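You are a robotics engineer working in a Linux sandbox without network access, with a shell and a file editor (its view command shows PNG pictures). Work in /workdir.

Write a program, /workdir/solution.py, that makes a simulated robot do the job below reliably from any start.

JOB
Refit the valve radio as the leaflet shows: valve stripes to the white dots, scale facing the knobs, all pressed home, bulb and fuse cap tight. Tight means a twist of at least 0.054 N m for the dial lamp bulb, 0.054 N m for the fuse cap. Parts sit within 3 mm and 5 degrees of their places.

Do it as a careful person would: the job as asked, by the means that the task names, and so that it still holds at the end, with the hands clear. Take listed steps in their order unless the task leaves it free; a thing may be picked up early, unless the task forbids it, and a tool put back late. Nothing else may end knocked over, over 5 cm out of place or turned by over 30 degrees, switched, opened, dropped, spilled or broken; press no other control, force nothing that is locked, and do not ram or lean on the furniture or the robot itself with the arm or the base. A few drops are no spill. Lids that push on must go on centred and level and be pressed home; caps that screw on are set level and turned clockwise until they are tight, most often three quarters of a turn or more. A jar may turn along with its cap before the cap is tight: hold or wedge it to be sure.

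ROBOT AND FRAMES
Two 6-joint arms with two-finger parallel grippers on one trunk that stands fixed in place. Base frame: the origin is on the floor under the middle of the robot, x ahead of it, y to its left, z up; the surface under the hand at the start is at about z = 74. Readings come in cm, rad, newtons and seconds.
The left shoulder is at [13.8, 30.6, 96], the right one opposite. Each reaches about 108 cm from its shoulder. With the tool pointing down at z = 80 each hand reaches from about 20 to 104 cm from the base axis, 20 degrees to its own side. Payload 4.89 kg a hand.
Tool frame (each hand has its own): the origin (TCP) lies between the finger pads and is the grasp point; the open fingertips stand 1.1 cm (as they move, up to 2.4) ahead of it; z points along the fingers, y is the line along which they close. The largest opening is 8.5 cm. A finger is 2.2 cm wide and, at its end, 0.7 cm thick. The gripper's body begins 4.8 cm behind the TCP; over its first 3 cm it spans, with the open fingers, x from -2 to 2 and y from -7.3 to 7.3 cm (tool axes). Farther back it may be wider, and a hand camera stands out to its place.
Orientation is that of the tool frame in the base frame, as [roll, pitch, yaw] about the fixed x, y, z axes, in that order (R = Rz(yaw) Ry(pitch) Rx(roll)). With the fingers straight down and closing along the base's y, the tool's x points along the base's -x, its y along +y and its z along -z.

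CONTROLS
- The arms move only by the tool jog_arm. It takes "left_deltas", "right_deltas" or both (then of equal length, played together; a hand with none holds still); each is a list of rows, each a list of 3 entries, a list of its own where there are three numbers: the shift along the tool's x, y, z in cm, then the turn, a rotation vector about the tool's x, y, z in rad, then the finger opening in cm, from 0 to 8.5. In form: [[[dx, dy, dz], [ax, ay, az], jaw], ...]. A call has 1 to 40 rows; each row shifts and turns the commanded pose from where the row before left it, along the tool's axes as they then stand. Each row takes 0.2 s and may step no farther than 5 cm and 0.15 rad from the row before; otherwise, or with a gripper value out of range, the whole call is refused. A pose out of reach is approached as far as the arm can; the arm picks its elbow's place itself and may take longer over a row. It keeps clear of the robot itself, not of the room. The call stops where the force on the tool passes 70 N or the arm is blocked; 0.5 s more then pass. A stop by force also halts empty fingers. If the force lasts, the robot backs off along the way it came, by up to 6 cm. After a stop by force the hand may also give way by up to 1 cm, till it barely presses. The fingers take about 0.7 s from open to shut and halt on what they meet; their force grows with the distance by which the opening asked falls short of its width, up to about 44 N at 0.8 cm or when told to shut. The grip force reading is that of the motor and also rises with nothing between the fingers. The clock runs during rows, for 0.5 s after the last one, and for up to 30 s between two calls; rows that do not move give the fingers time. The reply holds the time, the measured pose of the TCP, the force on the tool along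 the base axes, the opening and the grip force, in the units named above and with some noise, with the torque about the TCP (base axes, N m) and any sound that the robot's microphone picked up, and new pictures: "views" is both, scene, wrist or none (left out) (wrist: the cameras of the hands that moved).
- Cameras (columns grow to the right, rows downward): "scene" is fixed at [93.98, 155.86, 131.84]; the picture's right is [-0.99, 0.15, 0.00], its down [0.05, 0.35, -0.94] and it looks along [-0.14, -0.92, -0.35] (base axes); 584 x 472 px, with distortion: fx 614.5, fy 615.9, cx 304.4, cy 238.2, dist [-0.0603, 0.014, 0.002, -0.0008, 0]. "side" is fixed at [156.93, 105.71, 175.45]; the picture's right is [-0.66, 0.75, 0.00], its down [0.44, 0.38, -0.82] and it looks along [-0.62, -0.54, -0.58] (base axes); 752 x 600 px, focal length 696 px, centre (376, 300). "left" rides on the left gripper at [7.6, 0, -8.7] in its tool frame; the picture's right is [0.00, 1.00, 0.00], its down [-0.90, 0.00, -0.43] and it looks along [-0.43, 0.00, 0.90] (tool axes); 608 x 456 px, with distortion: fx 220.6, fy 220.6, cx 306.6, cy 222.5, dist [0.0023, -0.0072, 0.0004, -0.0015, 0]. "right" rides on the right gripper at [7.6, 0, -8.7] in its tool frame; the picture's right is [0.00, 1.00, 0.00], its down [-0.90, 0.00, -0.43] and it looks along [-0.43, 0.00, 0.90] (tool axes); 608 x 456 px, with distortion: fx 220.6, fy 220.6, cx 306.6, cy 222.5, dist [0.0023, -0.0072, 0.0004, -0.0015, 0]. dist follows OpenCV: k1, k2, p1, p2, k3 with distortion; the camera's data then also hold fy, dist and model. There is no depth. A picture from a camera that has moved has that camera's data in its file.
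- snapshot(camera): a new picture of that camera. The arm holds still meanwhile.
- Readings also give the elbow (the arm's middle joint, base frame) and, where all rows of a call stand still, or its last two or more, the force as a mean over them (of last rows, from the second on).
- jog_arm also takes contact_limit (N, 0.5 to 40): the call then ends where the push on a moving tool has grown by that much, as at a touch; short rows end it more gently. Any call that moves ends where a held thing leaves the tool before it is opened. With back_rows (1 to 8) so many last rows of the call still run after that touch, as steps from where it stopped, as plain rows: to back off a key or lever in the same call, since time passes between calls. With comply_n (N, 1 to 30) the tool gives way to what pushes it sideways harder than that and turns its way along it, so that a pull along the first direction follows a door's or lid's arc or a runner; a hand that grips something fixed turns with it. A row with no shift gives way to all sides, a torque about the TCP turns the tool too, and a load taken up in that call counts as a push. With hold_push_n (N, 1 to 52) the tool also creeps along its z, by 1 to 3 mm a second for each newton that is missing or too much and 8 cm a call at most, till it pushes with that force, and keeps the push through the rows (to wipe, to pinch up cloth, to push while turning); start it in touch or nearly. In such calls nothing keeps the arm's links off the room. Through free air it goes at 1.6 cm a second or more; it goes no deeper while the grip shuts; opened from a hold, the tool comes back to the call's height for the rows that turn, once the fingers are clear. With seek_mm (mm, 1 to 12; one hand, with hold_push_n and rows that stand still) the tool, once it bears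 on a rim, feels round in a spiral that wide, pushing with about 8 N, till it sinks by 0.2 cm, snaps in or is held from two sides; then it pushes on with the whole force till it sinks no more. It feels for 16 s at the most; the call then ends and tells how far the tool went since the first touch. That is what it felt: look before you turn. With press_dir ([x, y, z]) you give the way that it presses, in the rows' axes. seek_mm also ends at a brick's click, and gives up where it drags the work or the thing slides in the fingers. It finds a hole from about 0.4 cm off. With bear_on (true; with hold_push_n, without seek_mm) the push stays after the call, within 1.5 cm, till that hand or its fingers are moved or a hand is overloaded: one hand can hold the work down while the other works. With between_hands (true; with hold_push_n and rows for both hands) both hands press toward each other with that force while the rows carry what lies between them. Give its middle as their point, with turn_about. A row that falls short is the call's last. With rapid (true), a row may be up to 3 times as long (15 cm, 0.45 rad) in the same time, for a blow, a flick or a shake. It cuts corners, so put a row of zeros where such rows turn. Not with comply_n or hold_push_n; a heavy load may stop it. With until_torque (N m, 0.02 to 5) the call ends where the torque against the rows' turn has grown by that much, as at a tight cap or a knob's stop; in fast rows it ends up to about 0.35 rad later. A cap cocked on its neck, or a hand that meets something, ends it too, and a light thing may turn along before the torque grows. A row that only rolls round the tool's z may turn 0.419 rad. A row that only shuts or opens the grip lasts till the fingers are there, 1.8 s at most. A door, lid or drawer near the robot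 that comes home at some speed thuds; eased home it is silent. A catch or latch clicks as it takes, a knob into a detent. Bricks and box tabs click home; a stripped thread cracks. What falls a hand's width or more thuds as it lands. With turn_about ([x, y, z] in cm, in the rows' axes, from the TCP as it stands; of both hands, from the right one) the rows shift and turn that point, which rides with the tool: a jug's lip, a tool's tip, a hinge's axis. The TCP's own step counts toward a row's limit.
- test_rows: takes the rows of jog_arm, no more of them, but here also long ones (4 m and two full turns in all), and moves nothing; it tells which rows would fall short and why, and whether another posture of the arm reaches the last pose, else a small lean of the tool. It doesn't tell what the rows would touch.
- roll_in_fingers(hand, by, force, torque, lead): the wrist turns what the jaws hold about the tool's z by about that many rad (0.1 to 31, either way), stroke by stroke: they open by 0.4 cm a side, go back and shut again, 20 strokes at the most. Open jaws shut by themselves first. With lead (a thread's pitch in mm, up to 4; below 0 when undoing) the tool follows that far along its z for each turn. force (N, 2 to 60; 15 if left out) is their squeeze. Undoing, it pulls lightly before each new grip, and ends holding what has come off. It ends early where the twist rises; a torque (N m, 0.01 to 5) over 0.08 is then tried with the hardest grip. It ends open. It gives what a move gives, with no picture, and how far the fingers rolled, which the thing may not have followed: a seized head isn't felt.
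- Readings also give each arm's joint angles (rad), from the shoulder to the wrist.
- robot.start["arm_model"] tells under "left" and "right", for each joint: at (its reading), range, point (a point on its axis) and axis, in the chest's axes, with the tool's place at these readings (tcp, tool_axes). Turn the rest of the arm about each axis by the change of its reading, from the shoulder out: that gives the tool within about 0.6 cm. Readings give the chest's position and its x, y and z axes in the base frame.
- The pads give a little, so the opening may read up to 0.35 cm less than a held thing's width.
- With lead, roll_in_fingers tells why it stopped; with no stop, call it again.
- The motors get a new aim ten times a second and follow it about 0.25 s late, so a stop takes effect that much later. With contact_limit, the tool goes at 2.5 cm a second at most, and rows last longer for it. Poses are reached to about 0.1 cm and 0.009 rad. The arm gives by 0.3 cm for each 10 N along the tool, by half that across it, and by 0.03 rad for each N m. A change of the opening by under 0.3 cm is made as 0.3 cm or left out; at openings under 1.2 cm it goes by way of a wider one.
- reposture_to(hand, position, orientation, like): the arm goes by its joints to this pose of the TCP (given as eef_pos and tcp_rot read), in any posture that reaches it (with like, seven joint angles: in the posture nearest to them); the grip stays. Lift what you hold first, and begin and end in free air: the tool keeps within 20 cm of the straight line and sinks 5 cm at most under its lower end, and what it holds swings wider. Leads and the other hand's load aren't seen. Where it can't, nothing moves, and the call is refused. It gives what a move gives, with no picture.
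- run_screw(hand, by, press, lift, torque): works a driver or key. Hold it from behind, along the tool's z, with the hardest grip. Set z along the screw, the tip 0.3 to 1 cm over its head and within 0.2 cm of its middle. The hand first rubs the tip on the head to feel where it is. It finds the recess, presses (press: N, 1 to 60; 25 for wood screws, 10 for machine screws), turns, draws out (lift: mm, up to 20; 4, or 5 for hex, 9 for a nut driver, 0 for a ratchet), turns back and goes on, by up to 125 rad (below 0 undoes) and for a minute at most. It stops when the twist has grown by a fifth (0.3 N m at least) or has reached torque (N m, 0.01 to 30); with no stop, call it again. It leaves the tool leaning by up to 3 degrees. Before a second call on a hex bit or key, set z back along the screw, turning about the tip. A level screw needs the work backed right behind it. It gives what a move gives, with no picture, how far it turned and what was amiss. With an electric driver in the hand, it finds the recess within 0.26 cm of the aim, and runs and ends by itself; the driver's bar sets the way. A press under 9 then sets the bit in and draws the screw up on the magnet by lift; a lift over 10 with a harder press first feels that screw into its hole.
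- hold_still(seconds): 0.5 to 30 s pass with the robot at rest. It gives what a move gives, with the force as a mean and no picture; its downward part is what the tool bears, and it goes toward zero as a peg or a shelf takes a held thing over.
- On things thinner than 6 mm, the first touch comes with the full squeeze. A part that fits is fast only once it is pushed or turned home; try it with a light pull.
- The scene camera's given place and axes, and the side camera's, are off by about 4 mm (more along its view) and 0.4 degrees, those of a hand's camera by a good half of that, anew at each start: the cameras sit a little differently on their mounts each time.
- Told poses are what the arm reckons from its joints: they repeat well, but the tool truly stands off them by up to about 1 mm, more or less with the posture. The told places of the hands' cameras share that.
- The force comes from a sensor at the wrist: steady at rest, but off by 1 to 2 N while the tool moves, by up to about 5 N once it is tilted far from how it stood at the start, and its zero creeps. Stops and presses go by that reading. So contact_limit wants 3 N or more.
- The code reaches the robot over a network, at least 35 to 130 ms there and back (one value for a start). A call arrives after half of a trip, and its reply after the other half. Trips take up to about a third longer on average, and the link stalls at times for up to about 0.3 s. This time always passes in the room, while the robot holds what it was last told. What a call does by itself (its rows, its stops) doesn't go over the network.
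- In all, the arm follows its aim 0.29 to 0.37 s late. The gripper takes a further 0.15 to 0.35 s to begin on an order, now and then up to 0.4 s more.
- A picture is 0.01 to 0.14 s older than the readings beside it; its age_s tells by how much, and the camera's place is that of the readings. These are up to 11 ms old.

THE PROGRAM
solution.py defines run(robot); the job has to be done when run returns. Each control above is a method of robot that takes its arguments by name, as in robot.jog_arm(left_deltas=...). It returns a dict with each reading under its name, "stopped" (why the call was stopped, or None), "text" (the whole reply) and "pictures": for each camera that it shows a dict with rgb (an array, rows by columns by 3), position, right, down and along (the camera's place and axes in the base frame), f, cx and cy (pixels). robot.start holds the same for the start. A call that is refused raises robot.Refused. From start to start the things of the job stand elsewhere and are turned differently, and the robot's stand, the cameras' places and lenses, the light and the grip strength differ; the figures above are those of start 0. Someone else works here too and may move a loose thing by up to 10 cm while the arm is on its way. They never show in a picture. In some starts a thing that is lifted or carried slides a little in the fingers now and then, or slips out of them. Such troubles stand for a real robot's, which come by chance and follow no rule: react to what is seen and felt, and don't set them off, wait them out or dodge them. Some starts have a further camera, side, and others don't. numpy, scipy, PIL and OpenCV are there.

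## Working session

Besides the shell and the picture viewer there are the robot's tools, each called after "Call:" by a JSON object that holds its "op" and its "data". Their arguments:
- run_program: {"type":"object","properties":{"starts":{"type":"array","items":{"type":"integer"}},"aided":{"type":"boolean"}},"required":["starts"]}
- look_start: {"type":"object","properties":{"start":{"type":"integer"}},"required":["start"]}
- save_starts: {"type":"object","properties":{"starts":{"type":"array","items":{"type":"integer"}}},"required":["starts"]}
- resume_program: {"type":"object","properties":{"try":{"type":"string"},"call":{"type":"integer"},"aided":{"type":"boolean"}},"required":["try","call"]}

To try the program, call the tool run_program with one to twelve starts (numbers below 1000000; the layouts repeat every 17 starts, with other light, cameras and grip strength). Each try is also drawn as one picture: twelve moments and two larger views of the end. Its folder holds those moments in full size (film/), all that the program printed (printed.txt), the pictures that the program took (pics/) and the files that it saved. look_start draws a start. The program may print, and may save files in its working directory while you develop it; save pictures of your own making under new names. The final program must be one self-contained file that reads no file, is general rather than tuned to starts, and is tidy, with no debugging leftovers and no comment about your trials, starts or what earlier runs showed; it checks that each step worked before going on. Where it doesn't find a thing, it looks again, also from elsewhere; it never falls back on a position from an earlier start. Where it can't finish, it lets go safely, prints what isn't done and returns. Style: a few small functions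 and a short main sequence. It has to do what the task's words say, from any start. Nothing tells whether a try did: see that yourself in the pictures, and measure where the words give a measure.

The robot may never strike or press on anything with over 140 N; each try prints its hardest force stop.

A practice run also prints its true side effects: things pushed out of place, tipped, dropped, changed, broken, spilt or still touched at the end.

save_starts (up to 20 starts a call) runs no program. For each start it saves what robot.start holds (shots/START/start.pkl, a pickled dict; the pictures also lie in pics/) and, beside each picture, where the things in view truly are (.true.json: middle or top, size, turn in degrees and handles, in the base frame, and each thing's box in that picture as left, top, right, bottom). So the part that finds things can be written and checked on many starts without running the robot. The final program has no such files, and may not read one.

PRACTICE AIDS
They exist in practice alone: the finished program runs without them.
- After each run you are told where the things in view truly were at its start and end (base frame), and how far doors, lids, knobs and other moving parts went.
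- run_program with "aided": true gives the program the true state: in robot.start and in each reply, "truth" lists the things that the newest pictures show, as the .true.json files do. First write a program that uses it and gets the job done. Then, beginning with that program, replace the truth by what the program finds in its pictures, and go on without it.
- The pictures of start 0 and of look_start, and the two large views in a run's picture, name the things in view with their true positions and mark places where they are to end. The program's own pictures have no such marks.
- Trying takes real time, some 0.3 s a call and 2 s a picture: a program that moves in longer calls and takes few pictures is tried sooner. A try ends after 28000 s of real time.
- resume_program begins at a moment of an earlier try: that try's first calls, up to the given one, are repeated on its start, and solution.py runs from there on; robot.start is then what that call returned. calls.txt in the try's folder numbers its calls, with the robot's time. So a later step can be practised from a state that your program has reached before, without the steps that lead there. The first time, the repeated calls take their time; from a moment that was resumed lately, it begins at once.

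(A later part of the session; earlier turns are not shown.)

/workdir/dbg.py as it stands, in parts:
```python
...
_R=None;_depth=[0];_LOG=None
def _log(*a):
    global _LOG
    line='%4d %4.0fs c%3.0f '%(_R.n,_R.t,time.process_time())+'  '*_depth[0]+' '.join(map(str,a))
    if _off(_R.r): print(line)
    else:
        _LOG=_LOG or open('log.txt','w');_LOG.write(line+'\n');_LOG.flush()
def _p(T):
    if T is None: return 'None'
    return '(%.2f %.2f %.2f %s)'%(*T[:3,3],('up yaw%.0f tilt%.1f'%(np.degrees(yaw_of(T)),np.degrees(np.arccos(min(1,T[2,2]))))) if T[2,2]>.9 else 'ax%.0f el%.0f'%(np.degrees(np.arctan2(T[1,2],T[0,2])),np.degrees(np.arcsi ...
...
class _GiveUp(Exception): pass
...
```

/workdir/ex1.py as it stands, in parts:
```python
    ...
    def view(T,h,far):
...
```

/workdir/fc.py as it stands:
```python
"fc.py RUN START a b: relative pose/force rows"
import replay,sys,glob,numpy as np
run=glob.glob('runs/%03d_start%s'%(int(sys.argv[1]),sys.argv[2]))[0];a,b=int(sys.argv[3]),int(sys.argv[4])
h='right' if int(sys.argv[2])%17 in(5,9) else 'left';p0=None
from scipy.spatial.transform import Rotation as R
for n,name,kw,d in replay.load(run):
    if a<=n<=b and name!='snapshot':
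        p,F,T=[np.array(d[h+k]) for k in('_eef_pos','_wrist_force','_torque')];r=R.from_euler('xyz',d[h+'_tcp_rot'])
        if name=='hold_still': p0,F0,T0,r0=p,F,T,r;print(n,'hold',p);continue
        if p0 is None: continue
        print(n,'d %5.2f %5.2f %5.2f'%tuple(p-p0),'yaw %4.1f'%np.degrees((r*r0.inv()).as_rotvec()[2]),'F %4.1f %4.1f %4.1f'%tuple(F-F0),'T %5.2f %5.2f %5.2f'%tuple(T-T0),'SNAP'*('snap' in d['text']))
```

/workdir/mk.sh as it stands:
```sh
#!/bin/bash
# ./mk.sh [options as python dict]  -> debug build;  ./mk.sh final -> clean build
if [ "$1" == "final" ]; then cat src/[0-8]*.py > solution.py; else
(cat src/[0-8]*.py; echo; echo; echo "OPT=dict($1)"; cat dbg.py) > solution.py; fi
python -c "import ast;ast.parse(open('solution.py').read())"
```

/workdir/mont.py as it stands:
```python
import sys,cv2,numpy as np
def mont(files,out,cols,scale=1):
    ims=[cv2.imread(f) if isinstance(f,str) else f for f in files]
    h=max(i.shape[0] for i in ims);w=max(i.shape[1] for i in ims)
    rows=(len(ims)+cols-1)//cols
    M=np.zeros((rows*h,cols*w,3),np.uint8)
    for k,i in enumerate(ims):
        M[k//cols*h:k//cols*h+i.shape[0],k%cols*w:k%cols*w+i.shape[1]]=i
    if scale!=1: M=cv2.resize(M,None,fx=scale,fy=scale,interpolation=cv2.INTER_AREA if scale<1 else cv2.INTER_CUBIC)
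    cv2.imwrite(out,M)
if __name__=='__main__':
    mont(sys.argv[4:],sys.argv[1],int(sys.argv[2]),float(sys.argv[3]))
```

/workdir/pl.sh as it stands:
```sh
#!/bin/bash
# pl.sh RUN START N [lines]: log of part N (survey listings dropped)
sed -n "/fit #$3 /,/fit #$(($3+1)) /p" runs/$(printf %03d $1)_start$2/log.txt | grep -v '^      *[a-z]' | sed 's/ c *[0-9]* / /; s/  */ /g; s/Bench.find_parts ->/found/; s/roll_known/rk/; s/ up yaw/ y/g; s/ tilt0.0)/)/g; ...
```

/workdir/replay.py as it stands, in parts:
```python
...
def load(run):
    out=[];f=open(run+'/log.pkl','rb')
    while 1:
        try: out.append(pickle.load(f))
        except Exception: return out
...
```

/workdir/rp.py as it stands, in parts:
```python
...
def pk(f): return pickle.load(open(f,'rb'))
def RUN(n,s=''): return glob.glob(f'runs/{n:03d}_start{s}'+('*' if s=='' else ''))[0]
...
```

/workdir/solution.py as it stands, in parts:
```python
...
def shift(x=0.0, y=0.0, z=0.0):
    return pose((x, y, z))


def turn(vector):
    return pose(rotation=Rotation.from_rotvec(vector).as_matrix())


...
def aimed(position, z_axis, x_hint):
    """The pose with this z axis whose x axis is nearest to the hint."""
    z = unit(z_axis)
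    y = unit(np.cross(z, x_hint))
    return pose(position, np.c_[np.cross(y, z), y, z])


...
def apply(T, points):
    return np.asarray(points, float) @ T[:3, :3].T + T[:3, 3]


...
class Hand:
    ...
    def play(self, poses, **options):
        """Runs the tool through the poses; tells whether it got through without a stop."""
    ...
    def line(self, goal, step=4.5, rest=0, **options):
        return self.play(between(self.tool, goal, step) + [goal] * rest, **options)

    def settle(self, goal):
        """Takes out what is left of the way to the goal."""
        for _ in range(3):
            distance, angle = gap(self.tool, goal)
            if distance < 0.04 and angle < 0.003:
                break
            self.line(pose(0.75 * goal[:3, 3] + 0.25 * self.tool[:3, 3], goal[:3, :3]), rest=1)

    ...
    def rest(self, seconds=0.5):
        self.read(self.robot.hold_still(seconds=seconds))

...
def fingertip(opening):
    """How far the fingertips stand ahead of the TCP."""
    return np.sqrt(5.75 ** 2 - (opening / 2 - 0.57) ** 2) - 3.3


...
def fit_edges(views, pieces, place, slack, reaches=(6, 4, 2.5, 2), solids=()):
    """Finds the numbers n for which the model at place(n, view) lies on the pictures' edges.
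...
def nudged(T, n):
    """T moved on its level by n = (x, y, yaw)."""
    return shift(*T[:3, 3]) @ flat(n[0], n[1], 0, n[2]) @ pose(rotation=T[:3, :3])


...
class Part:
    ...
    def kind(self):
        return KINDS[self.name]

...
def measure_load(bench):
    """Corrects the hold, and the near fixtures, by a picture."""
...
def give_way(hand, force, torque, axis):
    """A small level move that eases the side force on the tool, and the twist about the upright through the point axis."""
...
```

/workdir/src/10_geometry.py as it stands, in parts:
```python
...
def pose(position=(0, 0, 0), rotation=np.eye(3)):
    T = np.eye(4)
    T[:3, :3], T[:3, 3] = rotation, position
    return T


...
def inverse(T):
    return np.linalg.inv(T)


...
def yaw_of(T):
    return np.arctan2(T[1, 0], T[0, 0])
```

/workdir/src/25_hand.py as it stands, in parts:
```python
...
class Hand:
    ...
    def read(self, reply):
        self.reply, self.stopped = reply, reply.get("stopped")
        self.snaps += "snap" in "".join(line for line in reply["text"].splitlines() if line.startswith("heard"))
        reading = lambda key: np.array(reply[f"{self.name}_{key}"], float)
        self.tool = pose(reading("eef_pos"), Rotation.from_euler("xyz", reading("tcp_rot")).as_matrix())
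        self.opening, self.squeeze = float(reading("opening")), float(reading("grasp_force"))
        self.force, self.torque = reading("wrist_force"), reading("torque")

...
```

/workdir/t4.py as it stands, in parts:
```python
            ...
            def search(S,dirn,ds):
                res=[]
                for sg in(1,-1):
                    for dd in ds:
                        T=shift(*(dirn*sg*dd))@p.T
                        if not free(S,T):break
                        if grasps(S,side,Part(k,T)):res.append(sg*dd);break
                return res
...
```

```bash
cd /workdir; cat > h9.py <<'EOF'
from rp import *
import re,collections
rows=collections.defaultdict(list);true=collections.defaultdict(list)
for run in sorted(glob.glob('runs/029_start*')):
    s=int(run.split('start')[1]);h='left';by={e[0]:e[3] for e in replay.load(run)}
    tool=lambda n:pose(by[n][h+'_eef_pos'],Rotation.from_euler('xyz',by[n][h+'_tcp_rot']).as_matrix())
    L=open(run+'/log.txt').read().split('\n');first=None
    for j,l in enumerate(L):
        if 'fit #' in l: idx=int(l.split('#')[1].split()[0])
        if ' measure_load ' in l and '->' not in l: m=int(l.split()[0])
        if 'set_in (' in l:
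            n=int(l.split()[0]);first=next(k for k in range(n,n+20) if k in by and 'hold' in str([e[1] for e in L0 if e[0]==k])) if 0 else n
            goal=[float(x) for x in re.findall(r'-?[\d.]+',l.split("'")[1])]
            names={e[0]:e[1] for e in replay.load(run)} if 'names' not in dir() or names_run!=run else names;names_run=run
            first=next(k for k in range(n,n+30) if names[k]=='hold_still')
        if 'ease_down' in l and 'snap' in L[j-1]+L[j-2] and 'press_home' not in L[j-2]+L[j-3]:
            n=int(l.split()[0]);d=pk(f'{run}/state_m{m}.pkl');hold=d['load'][1]['hold'];deck=d['rest']['frames']['deck']
            if d['load'][0]!=idx: continue
            A,B=tool(first)@inverse(hold),tool(n)@inverse(hold);e=B[:3,3]-A[:3,3];e[2]=0
            y=tool(n)[:3,1];x=np.cross(y,Z);x*=np.sign(x@tool(n)[:3,0])
            rows[idx].append((*(e@deck[:3,:3])[:2],e@x,e@y,np.degrees(yaw_of(inverse(A)@B))))
for k,v in sorted(rows.items()):
    v=np.array(v);print(k,len(v),'deck',np.median(v[:,:2],0),'tool',np.median(v[:,2:4],0),'sd',v[:,2:4].std(0),'yaw %.1f sd %.1f'%(np.median(v[:,4]),v[:,4].std()))
EOF
python h9.py; ls runs/029_start36; grep -i "chassis\|capac" runs/029_start36/*.txt | grep -v log.txt | head
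```

```text
0 10 deck [-0.02  0.01] tool [-0.01  0.02] sd [0.05 0.04] yaw 0.0 sd 0.1
2 10 deck [ 0.   -0.04] tool [ 0.07 -0.01] sd [0.13 0.04] yaw 0.1 sd 0.3
3 10 deck [ 0.02 -0.1 ] tool [ 0.01 -0.04] sd [0.19 0.05] yaw 0.1 sd 0.2
4 10 deck [0.04 0.  ] tool [ 0.05 -0.03] sd [0.06 0.06] yaw 1.1 sd 6.1
6 9 deck [0.02 0.07] tool [-0.07 -0.06] sd [0.06 0.06] yaw -0.0 sd 1.0
7 9 deck [-0.01  0.09] tool [-0.1 -0. ] sd [0.09 0.06] yaw -0.7 sd 1.1
8 11 deck [-0.04  0.06] tool [-0.03  0.04] sd [0.07 0.11] yaw 0.0 sd 2.2
9 9 deck [0.   0.07] tool [-0.05 -0.03] sd [0.06 0.09] yaw -0.0 sd 1.4
10 10 deck [0.01 0.04] tool [-0.04 -0.01] sd [0.07 0.09] yaw 0.0 sd 1.0
11 10 deck [0.01 0.09] tool [-0.08 -0.03] sd [0.05 0.06] yaw -0.0 sd 0.1
12 11 deck [-0.04  0.11] tool [-0.06 -0.05] sd [0.07 0.09] yaw -0.0 sd 0.2
14 8 deck [0.02 0.02] tool [ 0.01 -0.05] sd [0.11 0.04] yaw 0.0 sd 0.2
16 10 deck [ 0.01 -0.04] tool [0.04 0.01] sd [0.03 0.05] yaw -0.0 sd 0.2
17 10 deck [ 0.04 -0.03] tool [ 0.03 -0.01] sd [0.06 0.05] yaw -0.0 sd 0.1
18 10 deck [-0.    0.01] tool [ 0.01 -0.  ] sd [0.05 0.05] yaw 0.0 sd 0.0
calls.txt
film
film.png
log.pkl
log.txt
opt.txt
pics
printed.txt
solution.py
state_00.pkl
state_01.pkl
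state_02.pkl
state_03.pkl
state_04.pkl
state_05.pkl
state_06.pkl
state_07.pkl
state_08.pkl
state_09.pkl
state_10.pkl
state_11.pkl
state_12.pkl
state_13.pkl
state_14.pkl
state_15.pkl
state_16.pkl
state_17.pkl
state_18.pkl
state_end.pkl
state_i1008.pkl
state_i1096.pkl
state_i1132.pkl
state_i1216.pkl
state_i1251.pkl
state_i1288.pkl
state_i156.pkl
state_i191.pkl
state_i251.pkl
state_i260.pkl
state_i294.pkl
state_i377.pkl
state_i412.pkl
state_i509.pkl
state_i53.pkl
state_i550.pkl
state_i588.pkl
state_i630.pkl
state_i672.pkl
state_i708.pkl
state_i717.pkl
state_i751.pkl
state_i793.pkl
state_i839.pkl
state_i852.pkl
state_i89.pkl
state_i893.pkl
state_i937.pkl
state_i974.pkl
state_m1026.pkl
state_m107.pkl
state_m1114.pkl
state_m1150.pkl
state_m1233.pkl
state_m1269.pkl
state_m1306.pkl
state_m174.pkl
state_m209.pkl
state_m278.pkl
state_m312.pkl
state_m395.pkl
state_m430.pkl
state_m527.pkl
state_m570.pkl
state_m606.pkl
state_m653.pkl
state_m689.pkl
state_m71.pkl
state_m736.pkl
state_m769.pkl
state_m819.pkl
state_m870.pkl
state_m919.pkl
state_m955.pkl
state_m989.pkl
state_n1012.pkl
state_n1100.pkl
state_n1136.pkl
state_n1220.pkl
state_n1255.pkl
state_n1292.pkl
state_n160.pkl
state_n195.pkl
state_n255.pkl
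state_n264.pkl
state_n298.pkl
state_n381.pkl
state_n416.pkl
state_n513.pkl
state_n558.pkl
state_n57.pkl
state_n592.pkl
state_n642.pkl
state_n678.pkl
state_n712.pkl
state_n721.pkl
state_n755.pkl
state_n805.pkl
state_n843.pkl
state_n856.pkl
state_n905.pkl
state_n93.pkl
state_n941.pkl
state_n978.pkl
```

```bash
cd /workdir; cat > h10.py <<'EOF'
import sys,re,glob
for run in sorted(glob.glob('runs/%03d_start*'%int(sys.argv[1]))):
    L=open(run+'/log.txt').read().split('\n');seen=set()
    for j,l in enumerate(L):
        if 'fit #' in l: name=l.split('fit #')[1].strip()
        if 'measure_load ->' in l: ml=l
        if 'next_move ->' in l: nm=l
        if 'pick -> ' in l: pk=l.split()[0]
        if 'set_in (' in l:
            hs=[]
            for m in L[j+1:]:
                if 'ease_down' in m: hs.append(m.split('height')[1].split()[0])
                elif 'heard' not in m: break
            if len(hs)>2 and pk not in seen and 'scale' not in name:
                seen.add(pk)
                print(run[-2:],l.split()[0],name,len(hs),hs[0],hs[-1],re.search(r'tilt\d+',nm).group(),'dh',re.sub(' +',' ',ml.split('change ')[1].split('] [')[0]),'err',re.sub(' +',' ',ml.split('err')[-1]) if 'err' in ml else '',re.search(r'\((.*?)\)',l.split("'")[1]).group(1)[12:])
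EOF
python h10.py 29
```

```text
34 431 4 capacitor 19 1.54 1.27 tilt50 dh [-0. 0.01 0.29 err [-0.6 0.43 0.25] tyaw137.0 ttilt1 77.35 up yaw-135 tilt0.0
34 706 4 capacitor 19 1.29 1.27 tilt0 dh [ 0. 0.04 -0.03 err [-0. -0.04 -0.03] tyaw120.0 ttilt0 77.35 up yaw-135 tilt0.0
34 983 4 capacitor 10 1.27 -0.01 tilt0 dh [ 0.01 0.04 -0.01 err [-0. -0.03 -0.04] tyaw118.0 ttilt0 77.35 up yaw-135 tilt0.0
34 1433 8 rectifier 12 1.24 0.16 tilt50 dh [ 0.28 -0.64 -0.01 err [0.14 0.02 0.03] tyaw-98.0 ttilt0 75.10 up yaw164 tilt0.0
34 1938 13 fuse 5 2.02 0.18 tilt0 dh [ 0.08 -0.32 0.01 err [-0.31 -0.1 0.14] tyaw-87.0 ttilt0 78.80 up yaw-90 tilt0.0
35 435 3 coil can 15 1.15 1.16 tilt40 dh [ 0.02 0.59 -0.09 err [-0.19 0.28 -0.2 ] tyaw135.0 ttilt2 77.35 up yaw45 tilt0.0
35 754 4 capacitor 19 1.03 1.28 tilt40 dh [-0.03 0.04 0.09 err [0.07 0.02 0.03] tyaw139.0 ttilt0 77.35 up yaw-135 tilt0.0
35 1288 7 output 19 1.28 1.24 tilt0 dh [-0.01 0.02 0.01 err [-0.01 -0. 0.09] tyaw-47.0 ttilt1 77.35 up yaw-135 tilt0.0
35 1732 8 rectifier 19 1.07 1.16 tilt0 dh [-0.01 0.01 0.03 err [ 0.05 0.01 -0.02] tyaw-41.0 ttilt0 77.35 up yaw-135 tilt0.0
35 2030 8 rectifier 19 1.15 1.11 tilt0 dh [-0. 0.01 -0.02 err [-0.01 0.01 -0.03] tyaw-44.0 ttilt0 77.35 up yaw-135 tilt0.0
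35 2339 8 rectifier 4 1.16 -0.17 tilt0 dh [ 0.01 -0.02 0.  err [ 0.12 0.03 -0.06] tyaw-45.0 ttilt0 77.35 up yaw-135 tilt0.0
35 2416 9 mixer 8 1.31 0.02 tilt0 dh [-0.02 0.03 -0.  err [-0.02 0.11 0.03] tyaw-46.0 ttilt1 77.35 up yaw-135 tilt0.0
35 2619 11 screening can 5 0.93 -0.09 tilt0 dh [-0.02 0.03 0.04 err [-0.05 -0. 0.05] tyaw-150.0 ttilt0 78.65 up yaw-150 tilt0.0
35 2706 12 screening can 5 0.79 -0.62 tilt0 dh [ 0. 0.01 -0.01 err [0.03 0.07 0.05] tyaw-121.0 ttilt0 78.65 up yaw-120 tilt0.0
36 313 4 capacitor 5 1.28 -0.05 tilt30 dh [-0.04 -0.03 0.07 err [-0.01 0.13 0.19] tyaw139.0 ttilt0 77.35 up yaw45 tilt0.0
36 1027 13 fuse 5 1.98 0.07 tilt0 dh [ 0.17 -0.29 0.  err [-0.28 -0.11 0.01] tyaw-105.0 ttilt1 78.80 up yaw-105 tilt0.0
37 337 2 coil can 4 3.90 2.65 tilt0 dh [0. 0. 0. err [ 0.27 -0.33 1.08] tyaw131.0 ttilt5 76.20 up yaw131 tilt0.0
42 319 3 coil can 4 1.31 0.09 tilt40 dh [-0.01 0.33 0.02 err [-0.33 0.24 0.06] tyaw135.0 ttilt0 77.35 up yaw45 tilt0.0
42 427 4 capacitor 19 1.31 1.31 tilt40 dh [ 0.05 -0.01 -0.03 err [-0. 0.07 0.06] tyaw108.0 ttilt0 77.35 up yaw45 tilt0.0
42 689 4 capacitor 19 1.28 1.28 tilt0 dh [ 0.02 -0.02 -0.05 err [-0.02 -0.05 -0.01] tyaw108.0 ttilt1 77.35 up yaw45 tilt0.0
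42 963 4 capacitor 19 1.26 1.26 tilt0 dh [-0. -0. -0.07 err [-0.04 -0.03 0.02] tyaw109.0 ttilt0 77.35 up yaw45 tilt0.0
42 1326 6 detector 8 1.23 -0.10 tilt0 dh [-0.01 -0.04 -0.  err [0.04 0.03 0.03] tyaw-43.0 ttilt1 77.35 up yaw-135 tilt0.0
42 1817 13 fuse 12 2.03 0.05 tilt0 dh [ 0.17 -0.3 -0.01 err [-0.38 -0.03 0.04] tyaw-105.0 ttilt1 78.80 up yaw-105 tilt0.0
42 1979 14 plug 7 1.27 -0.04 tilt50 dh [ 0. -0.38 0.01 err [ 0.25 -0.18 -0.03] tyaw135.0 ttilt0 77.35 up yaw45 tilt0.0
43 289 4 capacitor 3 1.17 0.01 tilt30 dh [-0.06 0.05 0.06 err [ 0.04 -0.04 0. ] tyaw10.0 ttilt1  77.35 up yaw94 tilt0.0
43 697 8 rectifier 19 1.26 1.25 tilt15 dh [-0.05 0.03 0.03 err [-0.06 -0.11 0.01] tyaw-176.0 ttilt1  77.35 up yaw94 tilt0.0
43 1196 13 fuse 11 1.93 0.03 tilt0 dh [ 0.36 0. -0.01 err [-0.41 -0.01 -0.05] tyaw169.0 ttilt0  78.80 up yaw169 tilt0.0
45 210 2 coil can 12 1.33 0.02 tilt50 dh [0.01 0.39 0.04 err [-0.44 -0.29 -0.02] tyaw-147.0 ttilt1 77.35 up yaw122 tilt0.0
45 451 3 coil can 5 1.33 0.09 tilt50 dh [-0.01 0.34 0.  err [-0.2 -0.18 -0.01] tyaw-146.0 ttilt0 77.35 up yaw122 tilt0.0
45 536 4 capacitor 19 1.27 1.28 tilt60 dh [-0.03 0.04 -0.02 err [-0.01 -0.05 -0.01] tyaw-160.0 ttilt0 77.35 up yaw123 tilt0.0
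46 882 10 amplifier 9 1.18 0.04 tilt0 dh [-0.05 0.06 0.01 err [-0.01 0.06 0.08] tyaw-45.0 ttilt1 77.35 up yaw-135 tilt0.0
47 902 13 fuse 12 1.91 0.59 tilt0 dh [ 0.11 -0.42 0.04 err [-0.1 -0.13 -0.06] tyaw-91.0 ttilt0 78.80 up yaw-90 tilt0.0
47 1198 14 plug 15 1.35 1.31 tilt50 dh [0.01 0.3 0.02 err [-0.27 0.25 0.03] tyaw134.0 ttilt0 77.35 up yaw44 tilt0.0
48 251 3 coil can 11 1.22 0.54 tilt50 dh [-0. -0.05 -0.02 err [-0.2 0.12 -0.05] tyaw135.0 ttilt3 77.35 up yaw45 tilt0.0
48 518 3 coil can 4 1.97 0.02 tilt0 dh [-0. 0.36 0.03 err [-0.25 0.16 0.61] tyaw134.0 ttilt0 77.35 up yaw45 tilt0.0
48 852 7 output 19 0.73 0.77 tilt130 dh [ 0.03 -0.06 -0.71 err [-0.75 -0.51 0.78] tyaw105.0 ttilt90 75.47 ax16 el0
48 2102 13 fuse 8 1.68 -0.38 tilt0 dh [ 0.25 -0.43 -0.5  err [-0.55 -0.17 -0.24] tyaw-106.0 ttilt0 78.80 up yaw-105 tilt0.0
48 2340 15 fuse cap 4 1.26 0.29 tilt0 dh [ 0. -0. 0. err  80.50 up yaw-120 tilt0.0
48 2438 15 fuse cap 5 1.29 0.32 tilt60 dh [-0.01 -0.01 0.01 err  80.50 up yaw150 tilt0.0
49 395 2 coil can 4 1.38 0.08 tilt40 dh [ 0.01 -0.04 0.03 err [0.02 0.01 0.06] tyaw135.0 ttilt0 77.35 up yaw45 tilt0.0
49 930 8 rectifier 5 1.32 0.13 tilt50 dh [ 0.01 -0.08 -0.  err [0.02 0.13 0.03] tyaw69.0 ttilt3 75.10 up yaw-16 tilt0.0
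```

```bash
cd /workdir; grep -h calibrate runs/029_start*/log.txt | sed 's/.*calibrate -> //; s/array//g; s/  */ /g' | cut -c1-150; python - <<'EOF'
from rp import *
import re
for s in (35,43):
  run=RUN(29,s)
  for n in sorted(int(re.findall(r'_m(\d+)',f)[0]) for f in glob.glob(run+'/state_m*'))[::2]:
    d=pk(f'{run}/state_m{n}.pkl');t=[t for k,t in d['truth'].items() if 'chassis' in k][0];D=d['rest']['frames']['deck']
    print(s,n,D[:2,3],'%.2f'%np.degrees(yaw_of(D)),t['centre'],t['yaw'])
EOF
```

```text
(([-0.17, -0.13, 0.04]), ([0.15, 0.04, 0.04]), '(76.87 24.87 78.60 up yaw-135 tilt0.0)', [([76.9, 24.9, 78.8], -135.0)])
(([ 0.04, -0.01, 0.04]), ([-0.13, -0.15, -0.05]), '(73.33 28.56 78.60 up yaw-135 tilt0.0)', [([73.4, 28.5, 78.8], -135.0)])
(([-0.04, -0.2 , 0.2 ]), ([-0.3 , 0.06, 0.03]), '(73.27 28.48 78.60 up yaw-135 tilt0.0)', [([73.4, 28.5, 78.8], -135.0)])
(([ 0.24, -0.16, 0.36]), ([-0.08, 0.07, -0.03]), '(76.86 31.96 78.60 up yaw-135 tilt0.0)', [([76.9, 32.0, 78.8], -135.0)])
(([-0.19, 0.17, 0.13]), ([ 0.01, -0.13, -0.06]), '(73.74 29.27 78.60 up yaw38 tilt0.0)', [([73.7, 29.3, 78.8], 38.0)])
(([-0.14, 0.01, 0.37]), ([-0.12, -0. , 0.05]), '(73.38 28.51 78.60 up yaw-135 tilt0.0)', [([73.4, 28.5, 78.8], -135.0)])
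(([-0.01, -0.22, 0.45]), ([0.14, 0.05, 0.01]), '(69.99 -33.02 78.60 up yaw94 tilt0.0)', [([69.9, -32.9, 78.8], 94.0)])
(([-0.2 , 0.13, 0.21]), ([-0.21, 0.01, 0.03]), '(70.47 24.19 78.60 up yaw-58 tilt0.0)', [([70.5, 24.3, 78.8], -58.0)])
(([ 0.01, -0.15, -0.01]), ([0.01, 0.06, 0.07]), '(73.45 28.55 78.60 up yaw-135 tilt0.0)', [([73.4, 28.5, 78.8], -135.0)])
(([-0.05, -0.04, 0.58]), ([-0.02, -0.03, -0.02]), '(73.42 28.37 78.60 up yaw-135 tilt0.0)', [([73.4, 28.5, 78.8], -135.0)])
(([-0.1 , 0.23, -0.36]), ([-0.23, -0.01, 0.01]), '(73.30 28.44 78.60 up yaw-135 tilt0.0)', [([73.4, 28.5, 78.8], -135.0)])
(([ 0.03, 0.01, -0.11]), ([-0.03, -0.02, -0.01]), '(76.94 24.94 78.60 up yaw-135 tilt0.0)', [([76.9, 24.9, 78.8], -135.0)])
35 71 [73.33 28.56] -135.02 [73.4, 28.5, 78.8] -135.0
35 324 [73.4 28.5] -135.05 [73.4, 28.5, 78.8] -135.0
35 400 [73.34 28.6 ] -134.96 [73.4, 28.5, 78.8] -135.0
35 632 [73.36 28.58] -135.01 [73.4, 28.5, 78.8] -135.0
35 753 [73.36 28.58] -134.98 [73.4, 28.5, 78.8] -135.0
35 1058 [73.36 28.56] -134.94 [73.4, 28.5, 78.8] -135.0
35 1205 [73.38 28.61] -135.07 [73.4, 28.5, 78.8] -135.0
35 1287 [73.36 28.58] -134.89 [73.4, 28.5, 78.8] -135.0
35 1563 [73.38 28.58] -134.96 [73.4, 28.5, 78.8] -135.0
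35 1685 [73.4 28.6] -134.94 [73.4, 28.5, 78.8] -135.0
35 1984 [73.39 28.58] -134.93 [73.4, 28.5, 78.8] -135.0
35 2293 [73.38 28.6 ] -134.90 [73.4, 28.5, 78.8] -135.0
35 2415 [73.41 28.51] -135.00 [73.4, 28.5, 78.8] -135.0
35 2578 [73.35 28.56] -134.86 [73.4, 28.5, 78.8] -135.0
35 2705 [73.42 28.63] -134.93 [73.4, 28.5, 78.8] -135.0
35 2832 [73.39 28.6 ] -134.94 [73.4, 28.5, 78.8] -135.0
35 2914 [73.37 28.55] -135.04 [73.4, 28.5, 78.8] -135.0
35 3026 [73.38 28.61] -134.99 [73.4, 28.5, 78.8] -135.0
35 3097 [73.4  28.55] -135.16 [73.4, 28.5, 78.8] -135.0
43 71 [ 69.99 -33.02] 94.15 [69.9, -32.9, 78.8] 94.0
43 209 [ 70.07 -32.96] 93.96 [69.9, -32.9, 78.8] 94.0
43 288 [ 70.01 -33.05] 94.20 [69.9, -32.9, 78.8] 94.0
43 387 [ 70.03 -32.98] 94.31 [69.9, -32.9, 78.8] 94.0
43 525 [ 70.03 -32.99] 94.10 [70.0, -32.9, 78.8] 94.0
43 652 [ 70.05 -33.  ] 94.24 [70.0, -32.9, 78.8] 94.0
43 921 [ 70.04 -33.03] 94.14 [70.0, -32.9, 78.8] 94.0
43 1004 [ 70.01 -33.02] 94.17 [70.0, -32.9, 78.8] 94.0
43 1086 [ 69.97 -33.  ] 94.14 [70.0, -32.9, 78.8] 94.0
43 1161 [ 70.03 -33.05] 94.15 [70.0, -32.9, 78.8] 94.0
43 1354 [ 70.02 -32.99] 94.18 [70.0, -32.9, 78.8] 94.0
43 1431 [ 70.03 -32.98] 94.16 [70.0, -32.9, 78.8] 94.0
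43 1545 [ 70.03 -33.01] 94.05 [69.9, -32.9, 78.8] 94.0
```

```bash
cd /workdir; W=130 ./pl.sh 29 35 8 70 | tail -n +9 | grep -v "found\|next_move" | cut -c1-120 | head -40; python fc.py 29 35 2339 2385 | tail -32
```

```text
1599 2344s stripe_roll -> 162 -> (104.41 45.70 74.00 y162)
1599 2344s inspect -> (104.41 45.70 74.00 y162) rk True err[0.01 0.1 0.04] tyaw-106.0 ttilt0
1612 2368s pick -> True open 2.68
1614 2370s stripe_roll -> None
1614 2370s measure_load -> dh [-0.04 -0.08 0.01] [-0.62 0.29 -0. ] deck [-0.02 -0.02 0. ] err[-0.02 0.04 0.06] tyaw-103.
1614 2370s set_in ('(83.21 52.90 75.10 y165)', ((1.2), (1.6), 3, 3, (0.84)))
1634 2393s ease_down -> height 0.07 lever [-0. -1.06] at [82.99 52.76 81.3 ]
1640 2405s inspect -> (109.29 53.81 75.49 ax-103 el0) rk False err[-0.02 0.08 -0.01] tyaw77.0 ttilt90
1640 2405s drag_plan -> (array([-0.33, -1.46, 0. ]), array([-0.33, -1.46, 0. ]))
1640 2405s drag 
1653 2439s inspect -> (112.02 51.62 75.49 ax-105 el0) rk False err[-0.03 0.12 -0.01] tyaw-15.0 ttilt90
1653 2439s drag_plan -> (array([-3.1 , 0.81, 0. ]), array([-1.55, 0.41, 0. ]))
1653 2439s drag 
1662 2468s inspect -> (111.13 51.89 75.49 ax-106 el0) rk False err[ 0.01 0.02 -0.01] tyaw-15.0 ttilt90
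1662 2468s drag_plan -> (array([-2.89, 0.8 , 0. ]), array([-1.45, 0.4 , 0. ]))
1662 2468s drag 
1671 2496s inspect -> (109.71 52.25 75.49 ax-106 el0) rk False err[-0.01 0.07 -0.01] tyaw-15.0 ttilt90
1684 2519s pick -> True open 2.96
1686 2524s stripe_roll -> None
1686 2524s measure_load -> dh [0.08 0. 0.01] [ 0. -0.77 -0. ] deck [0. 0. 0.] err[ 0.01 0.1 -0.08] tyaw67.0 ttilt1
1686 2524s set_in ('(87.70 57.39 75.10 y105)', ((1.2), (1.6), 3, 3, (0.84)))
1707 2548s ease_down -> height -0.05 lever [-0.18 -2.73] at [87.21 59.49 82.7 ]
1715 2563s stripe_roll -> None
1717 2566s stripe_roll -> 228 -> (87.73 57.42 75.07 y-26 tilt0.1)
1717 2566s inspect -> (87.73 57.42 75.07 y-26 tilt0.1) rk True err[0.03 0.03 0.01] tyaw68.0 ttilt0
1730 2586s pick -> True open 2.92
1732 2590s stripe_roll -> 358 -> (81.70 38.72 80.24 y-137 tilt0.6)
1732 2590s measure_load -> dh [-0.01 0.01 0.03] [-0.19 -0.16 -2. ] deck [0.02 0.01 0. ] err[ 0.05 0.01 -0.02] tyaw-41.0 
1732 2590s set_in ('(81.65 38.71 77.35 y-135)', (1.25, 1.65, 10, 27, 0.8))
1746 2606s ease_down -> height 1.07 lever [-0.1 0.16] at [81.7 38.58 84.37]
1758 2620s ease_down -> height 1.20 lever [-0.86 0.19] at [81.59 38.75 84.5 ]
1771 2634s ease_down -> height 1.20 lever [-1.79 -0.54] at [81.57 38.75 84.5 ]
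1785 2649s ease_down -> height 1.17 lever [ 0.81 -0.54] at [81.82 38.73 84.47]
1798 2663s ease_down -> height 1.21 lever [-0.26 0.18] at [81.68 38.91 84.51]
1811 2677s ease_down -> height 1.18 lever [ 0.08 -0.25] at [81.46 38.87 84.48]
1823 2690s ease_down -> height 1.20 lever [-1.81 0.19] at [81.42 38.64 84.5 ]
1836 2704s ease_down -> height 1.18 lever [0.57 0.49] at [81.53 38.46 84.48]
1851 2721s ease_down -> height 1.06 lever [-0.71 0.1 ] at [81.68 38.58 84.36]
1864 2735s ease_down -> height 1.17 lever [-0.96 1.4 ] at [81.58 38.67 84.47]
1877 2750s ease_down -> height 1.17 lever [-1.06 -0.42] at [81.6 38.71 84.47]
2354 d  0.06 -0.08  0.00 yaw  8.9 F -0.3  0.4  0.2 T -0.05 -0.05  0.00 
2355 d  0.06 -0.07 -0.04 yaw  8.4 F -0.1  0.8 -0.2 T -0.10 -0.02  0.00 
2356 d  0.06 -0.10  0.08 yaw  8.9 F  0.2  0.5  0.0 T -0.06  0.03  0.00 
2357 hold [81.63 38.71 85.02]
2358 d  0.00  0.04 -0.23 yaw  0.0 F -0.1  0.2  0.2 T -0.03 -0.02 -0.01 
2359 d  0.02  0.02 -0.50 yaw  0.0 F -0.2  0.2 -0.1 T -0.03 -0.04  0.00 
2360 d  0.01  0.04 -0.57 yaw  0.0 F -1.3  0.1  4.6 T -0.02 -0.02  0.00 
2361 d  0.01  0.04 -0.57 yaw  0.0 F -2.1  0.1  8.0 T -0.03  0.04  0.00 
2362 d -0.02  0.03 -0.57 yaw  0.0 F -0.9  0.9 11.5 T -0.08 -0.06  0.00 
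2363 d -0.02  0.03 -0.58 yaw  0.0 F -1.2  0.4 15.6 T -0.01 -0.01 -0.01 
2364 d -0.02  0.03 -0.58 yaw  0.0 F -1.8  0.7 17.3 T -0.04 -0.02  0.01 
2365 d -0.02  0.03 -0.58 yaw  0.0 F  0.2  0.8  9.6 T -0.01 -0.10 -0.01 
2366 d -0.12 -0.01 -0.56 yaw -0.1 F -0.1  0.0  0.6 T  0.01 -0.02 -0.01 
2367 d  0.02  0.01 -0.06 yaw -17.3 F  0.2  0.1 -0.4 T -0.02  0.01 -0.01 
2368 d  0.05  0.04 -0.03 yaw -17.3 F -0.2 -0.2 -0.5 T  0.03 -0.02 -0.02 
2369 d  0.07  0.04 -0.02 yaw -17.8 F -0.2 -0.2 -0.7 T  0.02 -0.03 -0.02 
2370 d -0.03  0.01 -0.06 yaw -17.4 F  0.1 -0.1  0.1 T  0.02  0.01 -0.01 
2371 hold [81.6  38.72 84.97]
2372 d  0.03  0.02 -0.25 yaw  0.0 F -0.4 -0.3  0.2 T  0.04 -0.05  0.00 
2373 d -0.03  0.01 -0.46 yaw -0.0 F -0.2  0.4  0.3 T -0.07  0.00  0.00 
2374 d -0.02  0.01 -0.50 yaw  0.0 F -1.8  0.9  5.8 T -0.13  0.01  0.00 
2375 d -0.01  0.02 -0.51 yaw  0.0 F -2.8  0.8 10.0 T -0.14  0.08 -0.01 
2376 d -0.01  0.02 -0.51 yaw  0.0 F -3.2  0.7 11.8 T -0.16  0.15 -0.02 
2377 d -0.03  0.01 -0.51 yaw  0.1 F -1.3  1.2 13.7 T -0.14  0.06 -0.01 
2378 d -0.04  0.03 -0.51 yaw  0.1 F -0.8 -0.7 15.5 T -0.19  0.04  0.01 
2379 d -0.04  0.03 -0.51 yaw  0.1 F  0.1 -0.9 11.4 T -0.19 -0.03  0.01 
2380 d -0.11  0.11 -0.53 yaw  0.1 F  0.3  0.2  3.4 T -0.08 -0.12  0.01 
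2381 d  0.22  0.03 -0.01 yaw  8.4 F -0.4 -0.2 -0.1 T  0.04 -0.05  0.00 
2382 d  0.23  0.02 -0.01 yaw  8.4 F -0.3  0.1 -0.2 T  0.02 -0.02  0.01 
2383 d  0.31  0.04 -0.03 yaw  8.9 F -0.8 -0.3  0.0 T  0.05 -0.10 -0.01 
2384 d  0.20  0.02  0.04 yaw  8.4 F -0.5  0.1  0.0 T  0.00 -0.06  0.02 
2385 hold [81.8  38.73 85.01]
```

```bash
cd /workdir
sed -i 's|cat dbg.py) > solution.py|cat dbg.py $EXTRA) > solution.py|' mk.sh
cat > ex8.py <<'EOF'
_set_in=set_in
def held_pose(view,kind,grasp):
    start = view.tool @ inverse(grasp.hold)
    pivot = aimed(apply(view.tool, Z * (fingertip(grasp.width) - 1)), start[:3, 2], view.tool[:3, 1])
    place = lambda n, view=None: pivot @ shift(*n[:3]) @ turn((n[3], n[4], 0)) @ inverse(pivot) @ start
    return place(fit_edges([view], kind.pieces, place, (0.01, 0.015, 0.015, 0.005, 0.005), (3, 2))[0])
def _txt(h): return ' | '.join(l[:230] for l in h.reply['text'].split('\n') if not l.startswith(('left_','right_','chest','time')) and l.strip())
def set_in(bench,goal,depth,free,touch,push,slack):
    if touch!=10: return _set_in(bench,goal,depth,free,touch,push,slack)
    hand,hold=bench.hand,bench.grasp.hold
    home=(goal@hold)[2,3];H=lambda:hand.tool[2,3]-home
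    down=lambda:(-hand.tool[2,:3]).tolist()
    def to(G,off):
        T=shift(z=1.6)@nudged(G,off)@hold;hand.line(T,1.5,rest=1);hand.settle(T);return T
    def out():
        hand.line(shift(z=1.65-H())@hand.tool,.3)
    def seek(mm=4): hand.play([hand.tool]*3,hold_push_n=11,seek_mm=mm,press_dir=down())
    def twist(amp=.2,f=9):
        hand.play([hand.tool]*7,hold_push_n=f,press_dir=down())
        for a in (amp,-2*amp,amp):
            if H()<.85: break
            c=shift(*(hand.tool@inverse(hold))[:3,3]);n=int(abs(a)/.035)+1
            hand.play([c@turn(Z*a*k/n)@inverse(c)@hand.tool for k in range(1,n+1)],hold_push_n=f,press_dir=down(),until_torque=.15)
            _log('      tw %.2f H %.2f'%(a,H()),hand.stopped and hand.stopped[:40],hand.force,hand.torque)
    def plain(): hand.play([hand.tool]*14,hold_push_n=13,press_dir=down())
    def centre():
        hand.play([hand.tool]*8,hold_push_n=9,press_dir=down())
        hand.line(shift(z=.15)@hand.tool,rest=2)
        for _ in range(4): hand.line(give_way(hand,hand.force-f0,hand.torque-t0,(hand.tool@inverse(hold))[:3,3])@hand.tool,rest=1)
        P=hand.tool@inverse(hold);return nudged(goal,(*(P-goal)[:2,3],yaw_of(inverse(goal)@P)))
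    to(goal,(0,0,0));hand.rest();f0,t0=hand.force,hand.torque
    for a in (0,.2,-.2,.4,-.4):
        to(goal,(0,0,a));seek();_log('first seek H %.2f'%H(),_txt(hand))
        if H()>.85: twist()
        if H()<.85: break
        out()
    else: raise _GiveUp()
    G=centre();_log('centre',_p(G),'goal',_p(goal));out()
    y=hand.tool[:3,1];x=np.cross(y,Z)
    for a,b,c in [(.12,0,0),(0,.2,0),(-.2,0,.1),(0,0,.2),(.1,-.1,-.15),(.3,0,0),(0,-.3,.1),(-.45,0,0),(0,0,-.35),(.7,0,0)]:
        res=[]
        for name,f in (('plain',plain),('twist',twist),('seek',lambda:seek(4 if abs(a)<.4 else 8))):
            if name!='seek' and abs(a)>.4: continue
            T=to(G,(*(a*x+b*y)[:2],c));t=_R.t;f();d=(hand.tool@inverse(hold))[:3,3]-G[:3,3]
            res.append('%s %.2f (%.2f %.2f) %.0fs'%(name,H(),d@x,d@y,_R.t-t))
            if name=='seek': _log('      ',_txt(hand),hand.force-f0)
            if hand.snaps>snaps0[0]: _log('snapped');raise _GiveUp()
            if name=='seek' and H()<.85: G=centre()
            out()
        _log('RES',(a,b,c),*res)
    measure_load(bench)
    raise _GiveUp()
snaps0=[0]
EOF
EXTRA=ex8.py ./mk.sh "only={51:[6],52:[4],53:[2],59:[14],63:[8],64:[4],65:[7],66:[3]}"
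```

```text
(no output)
```

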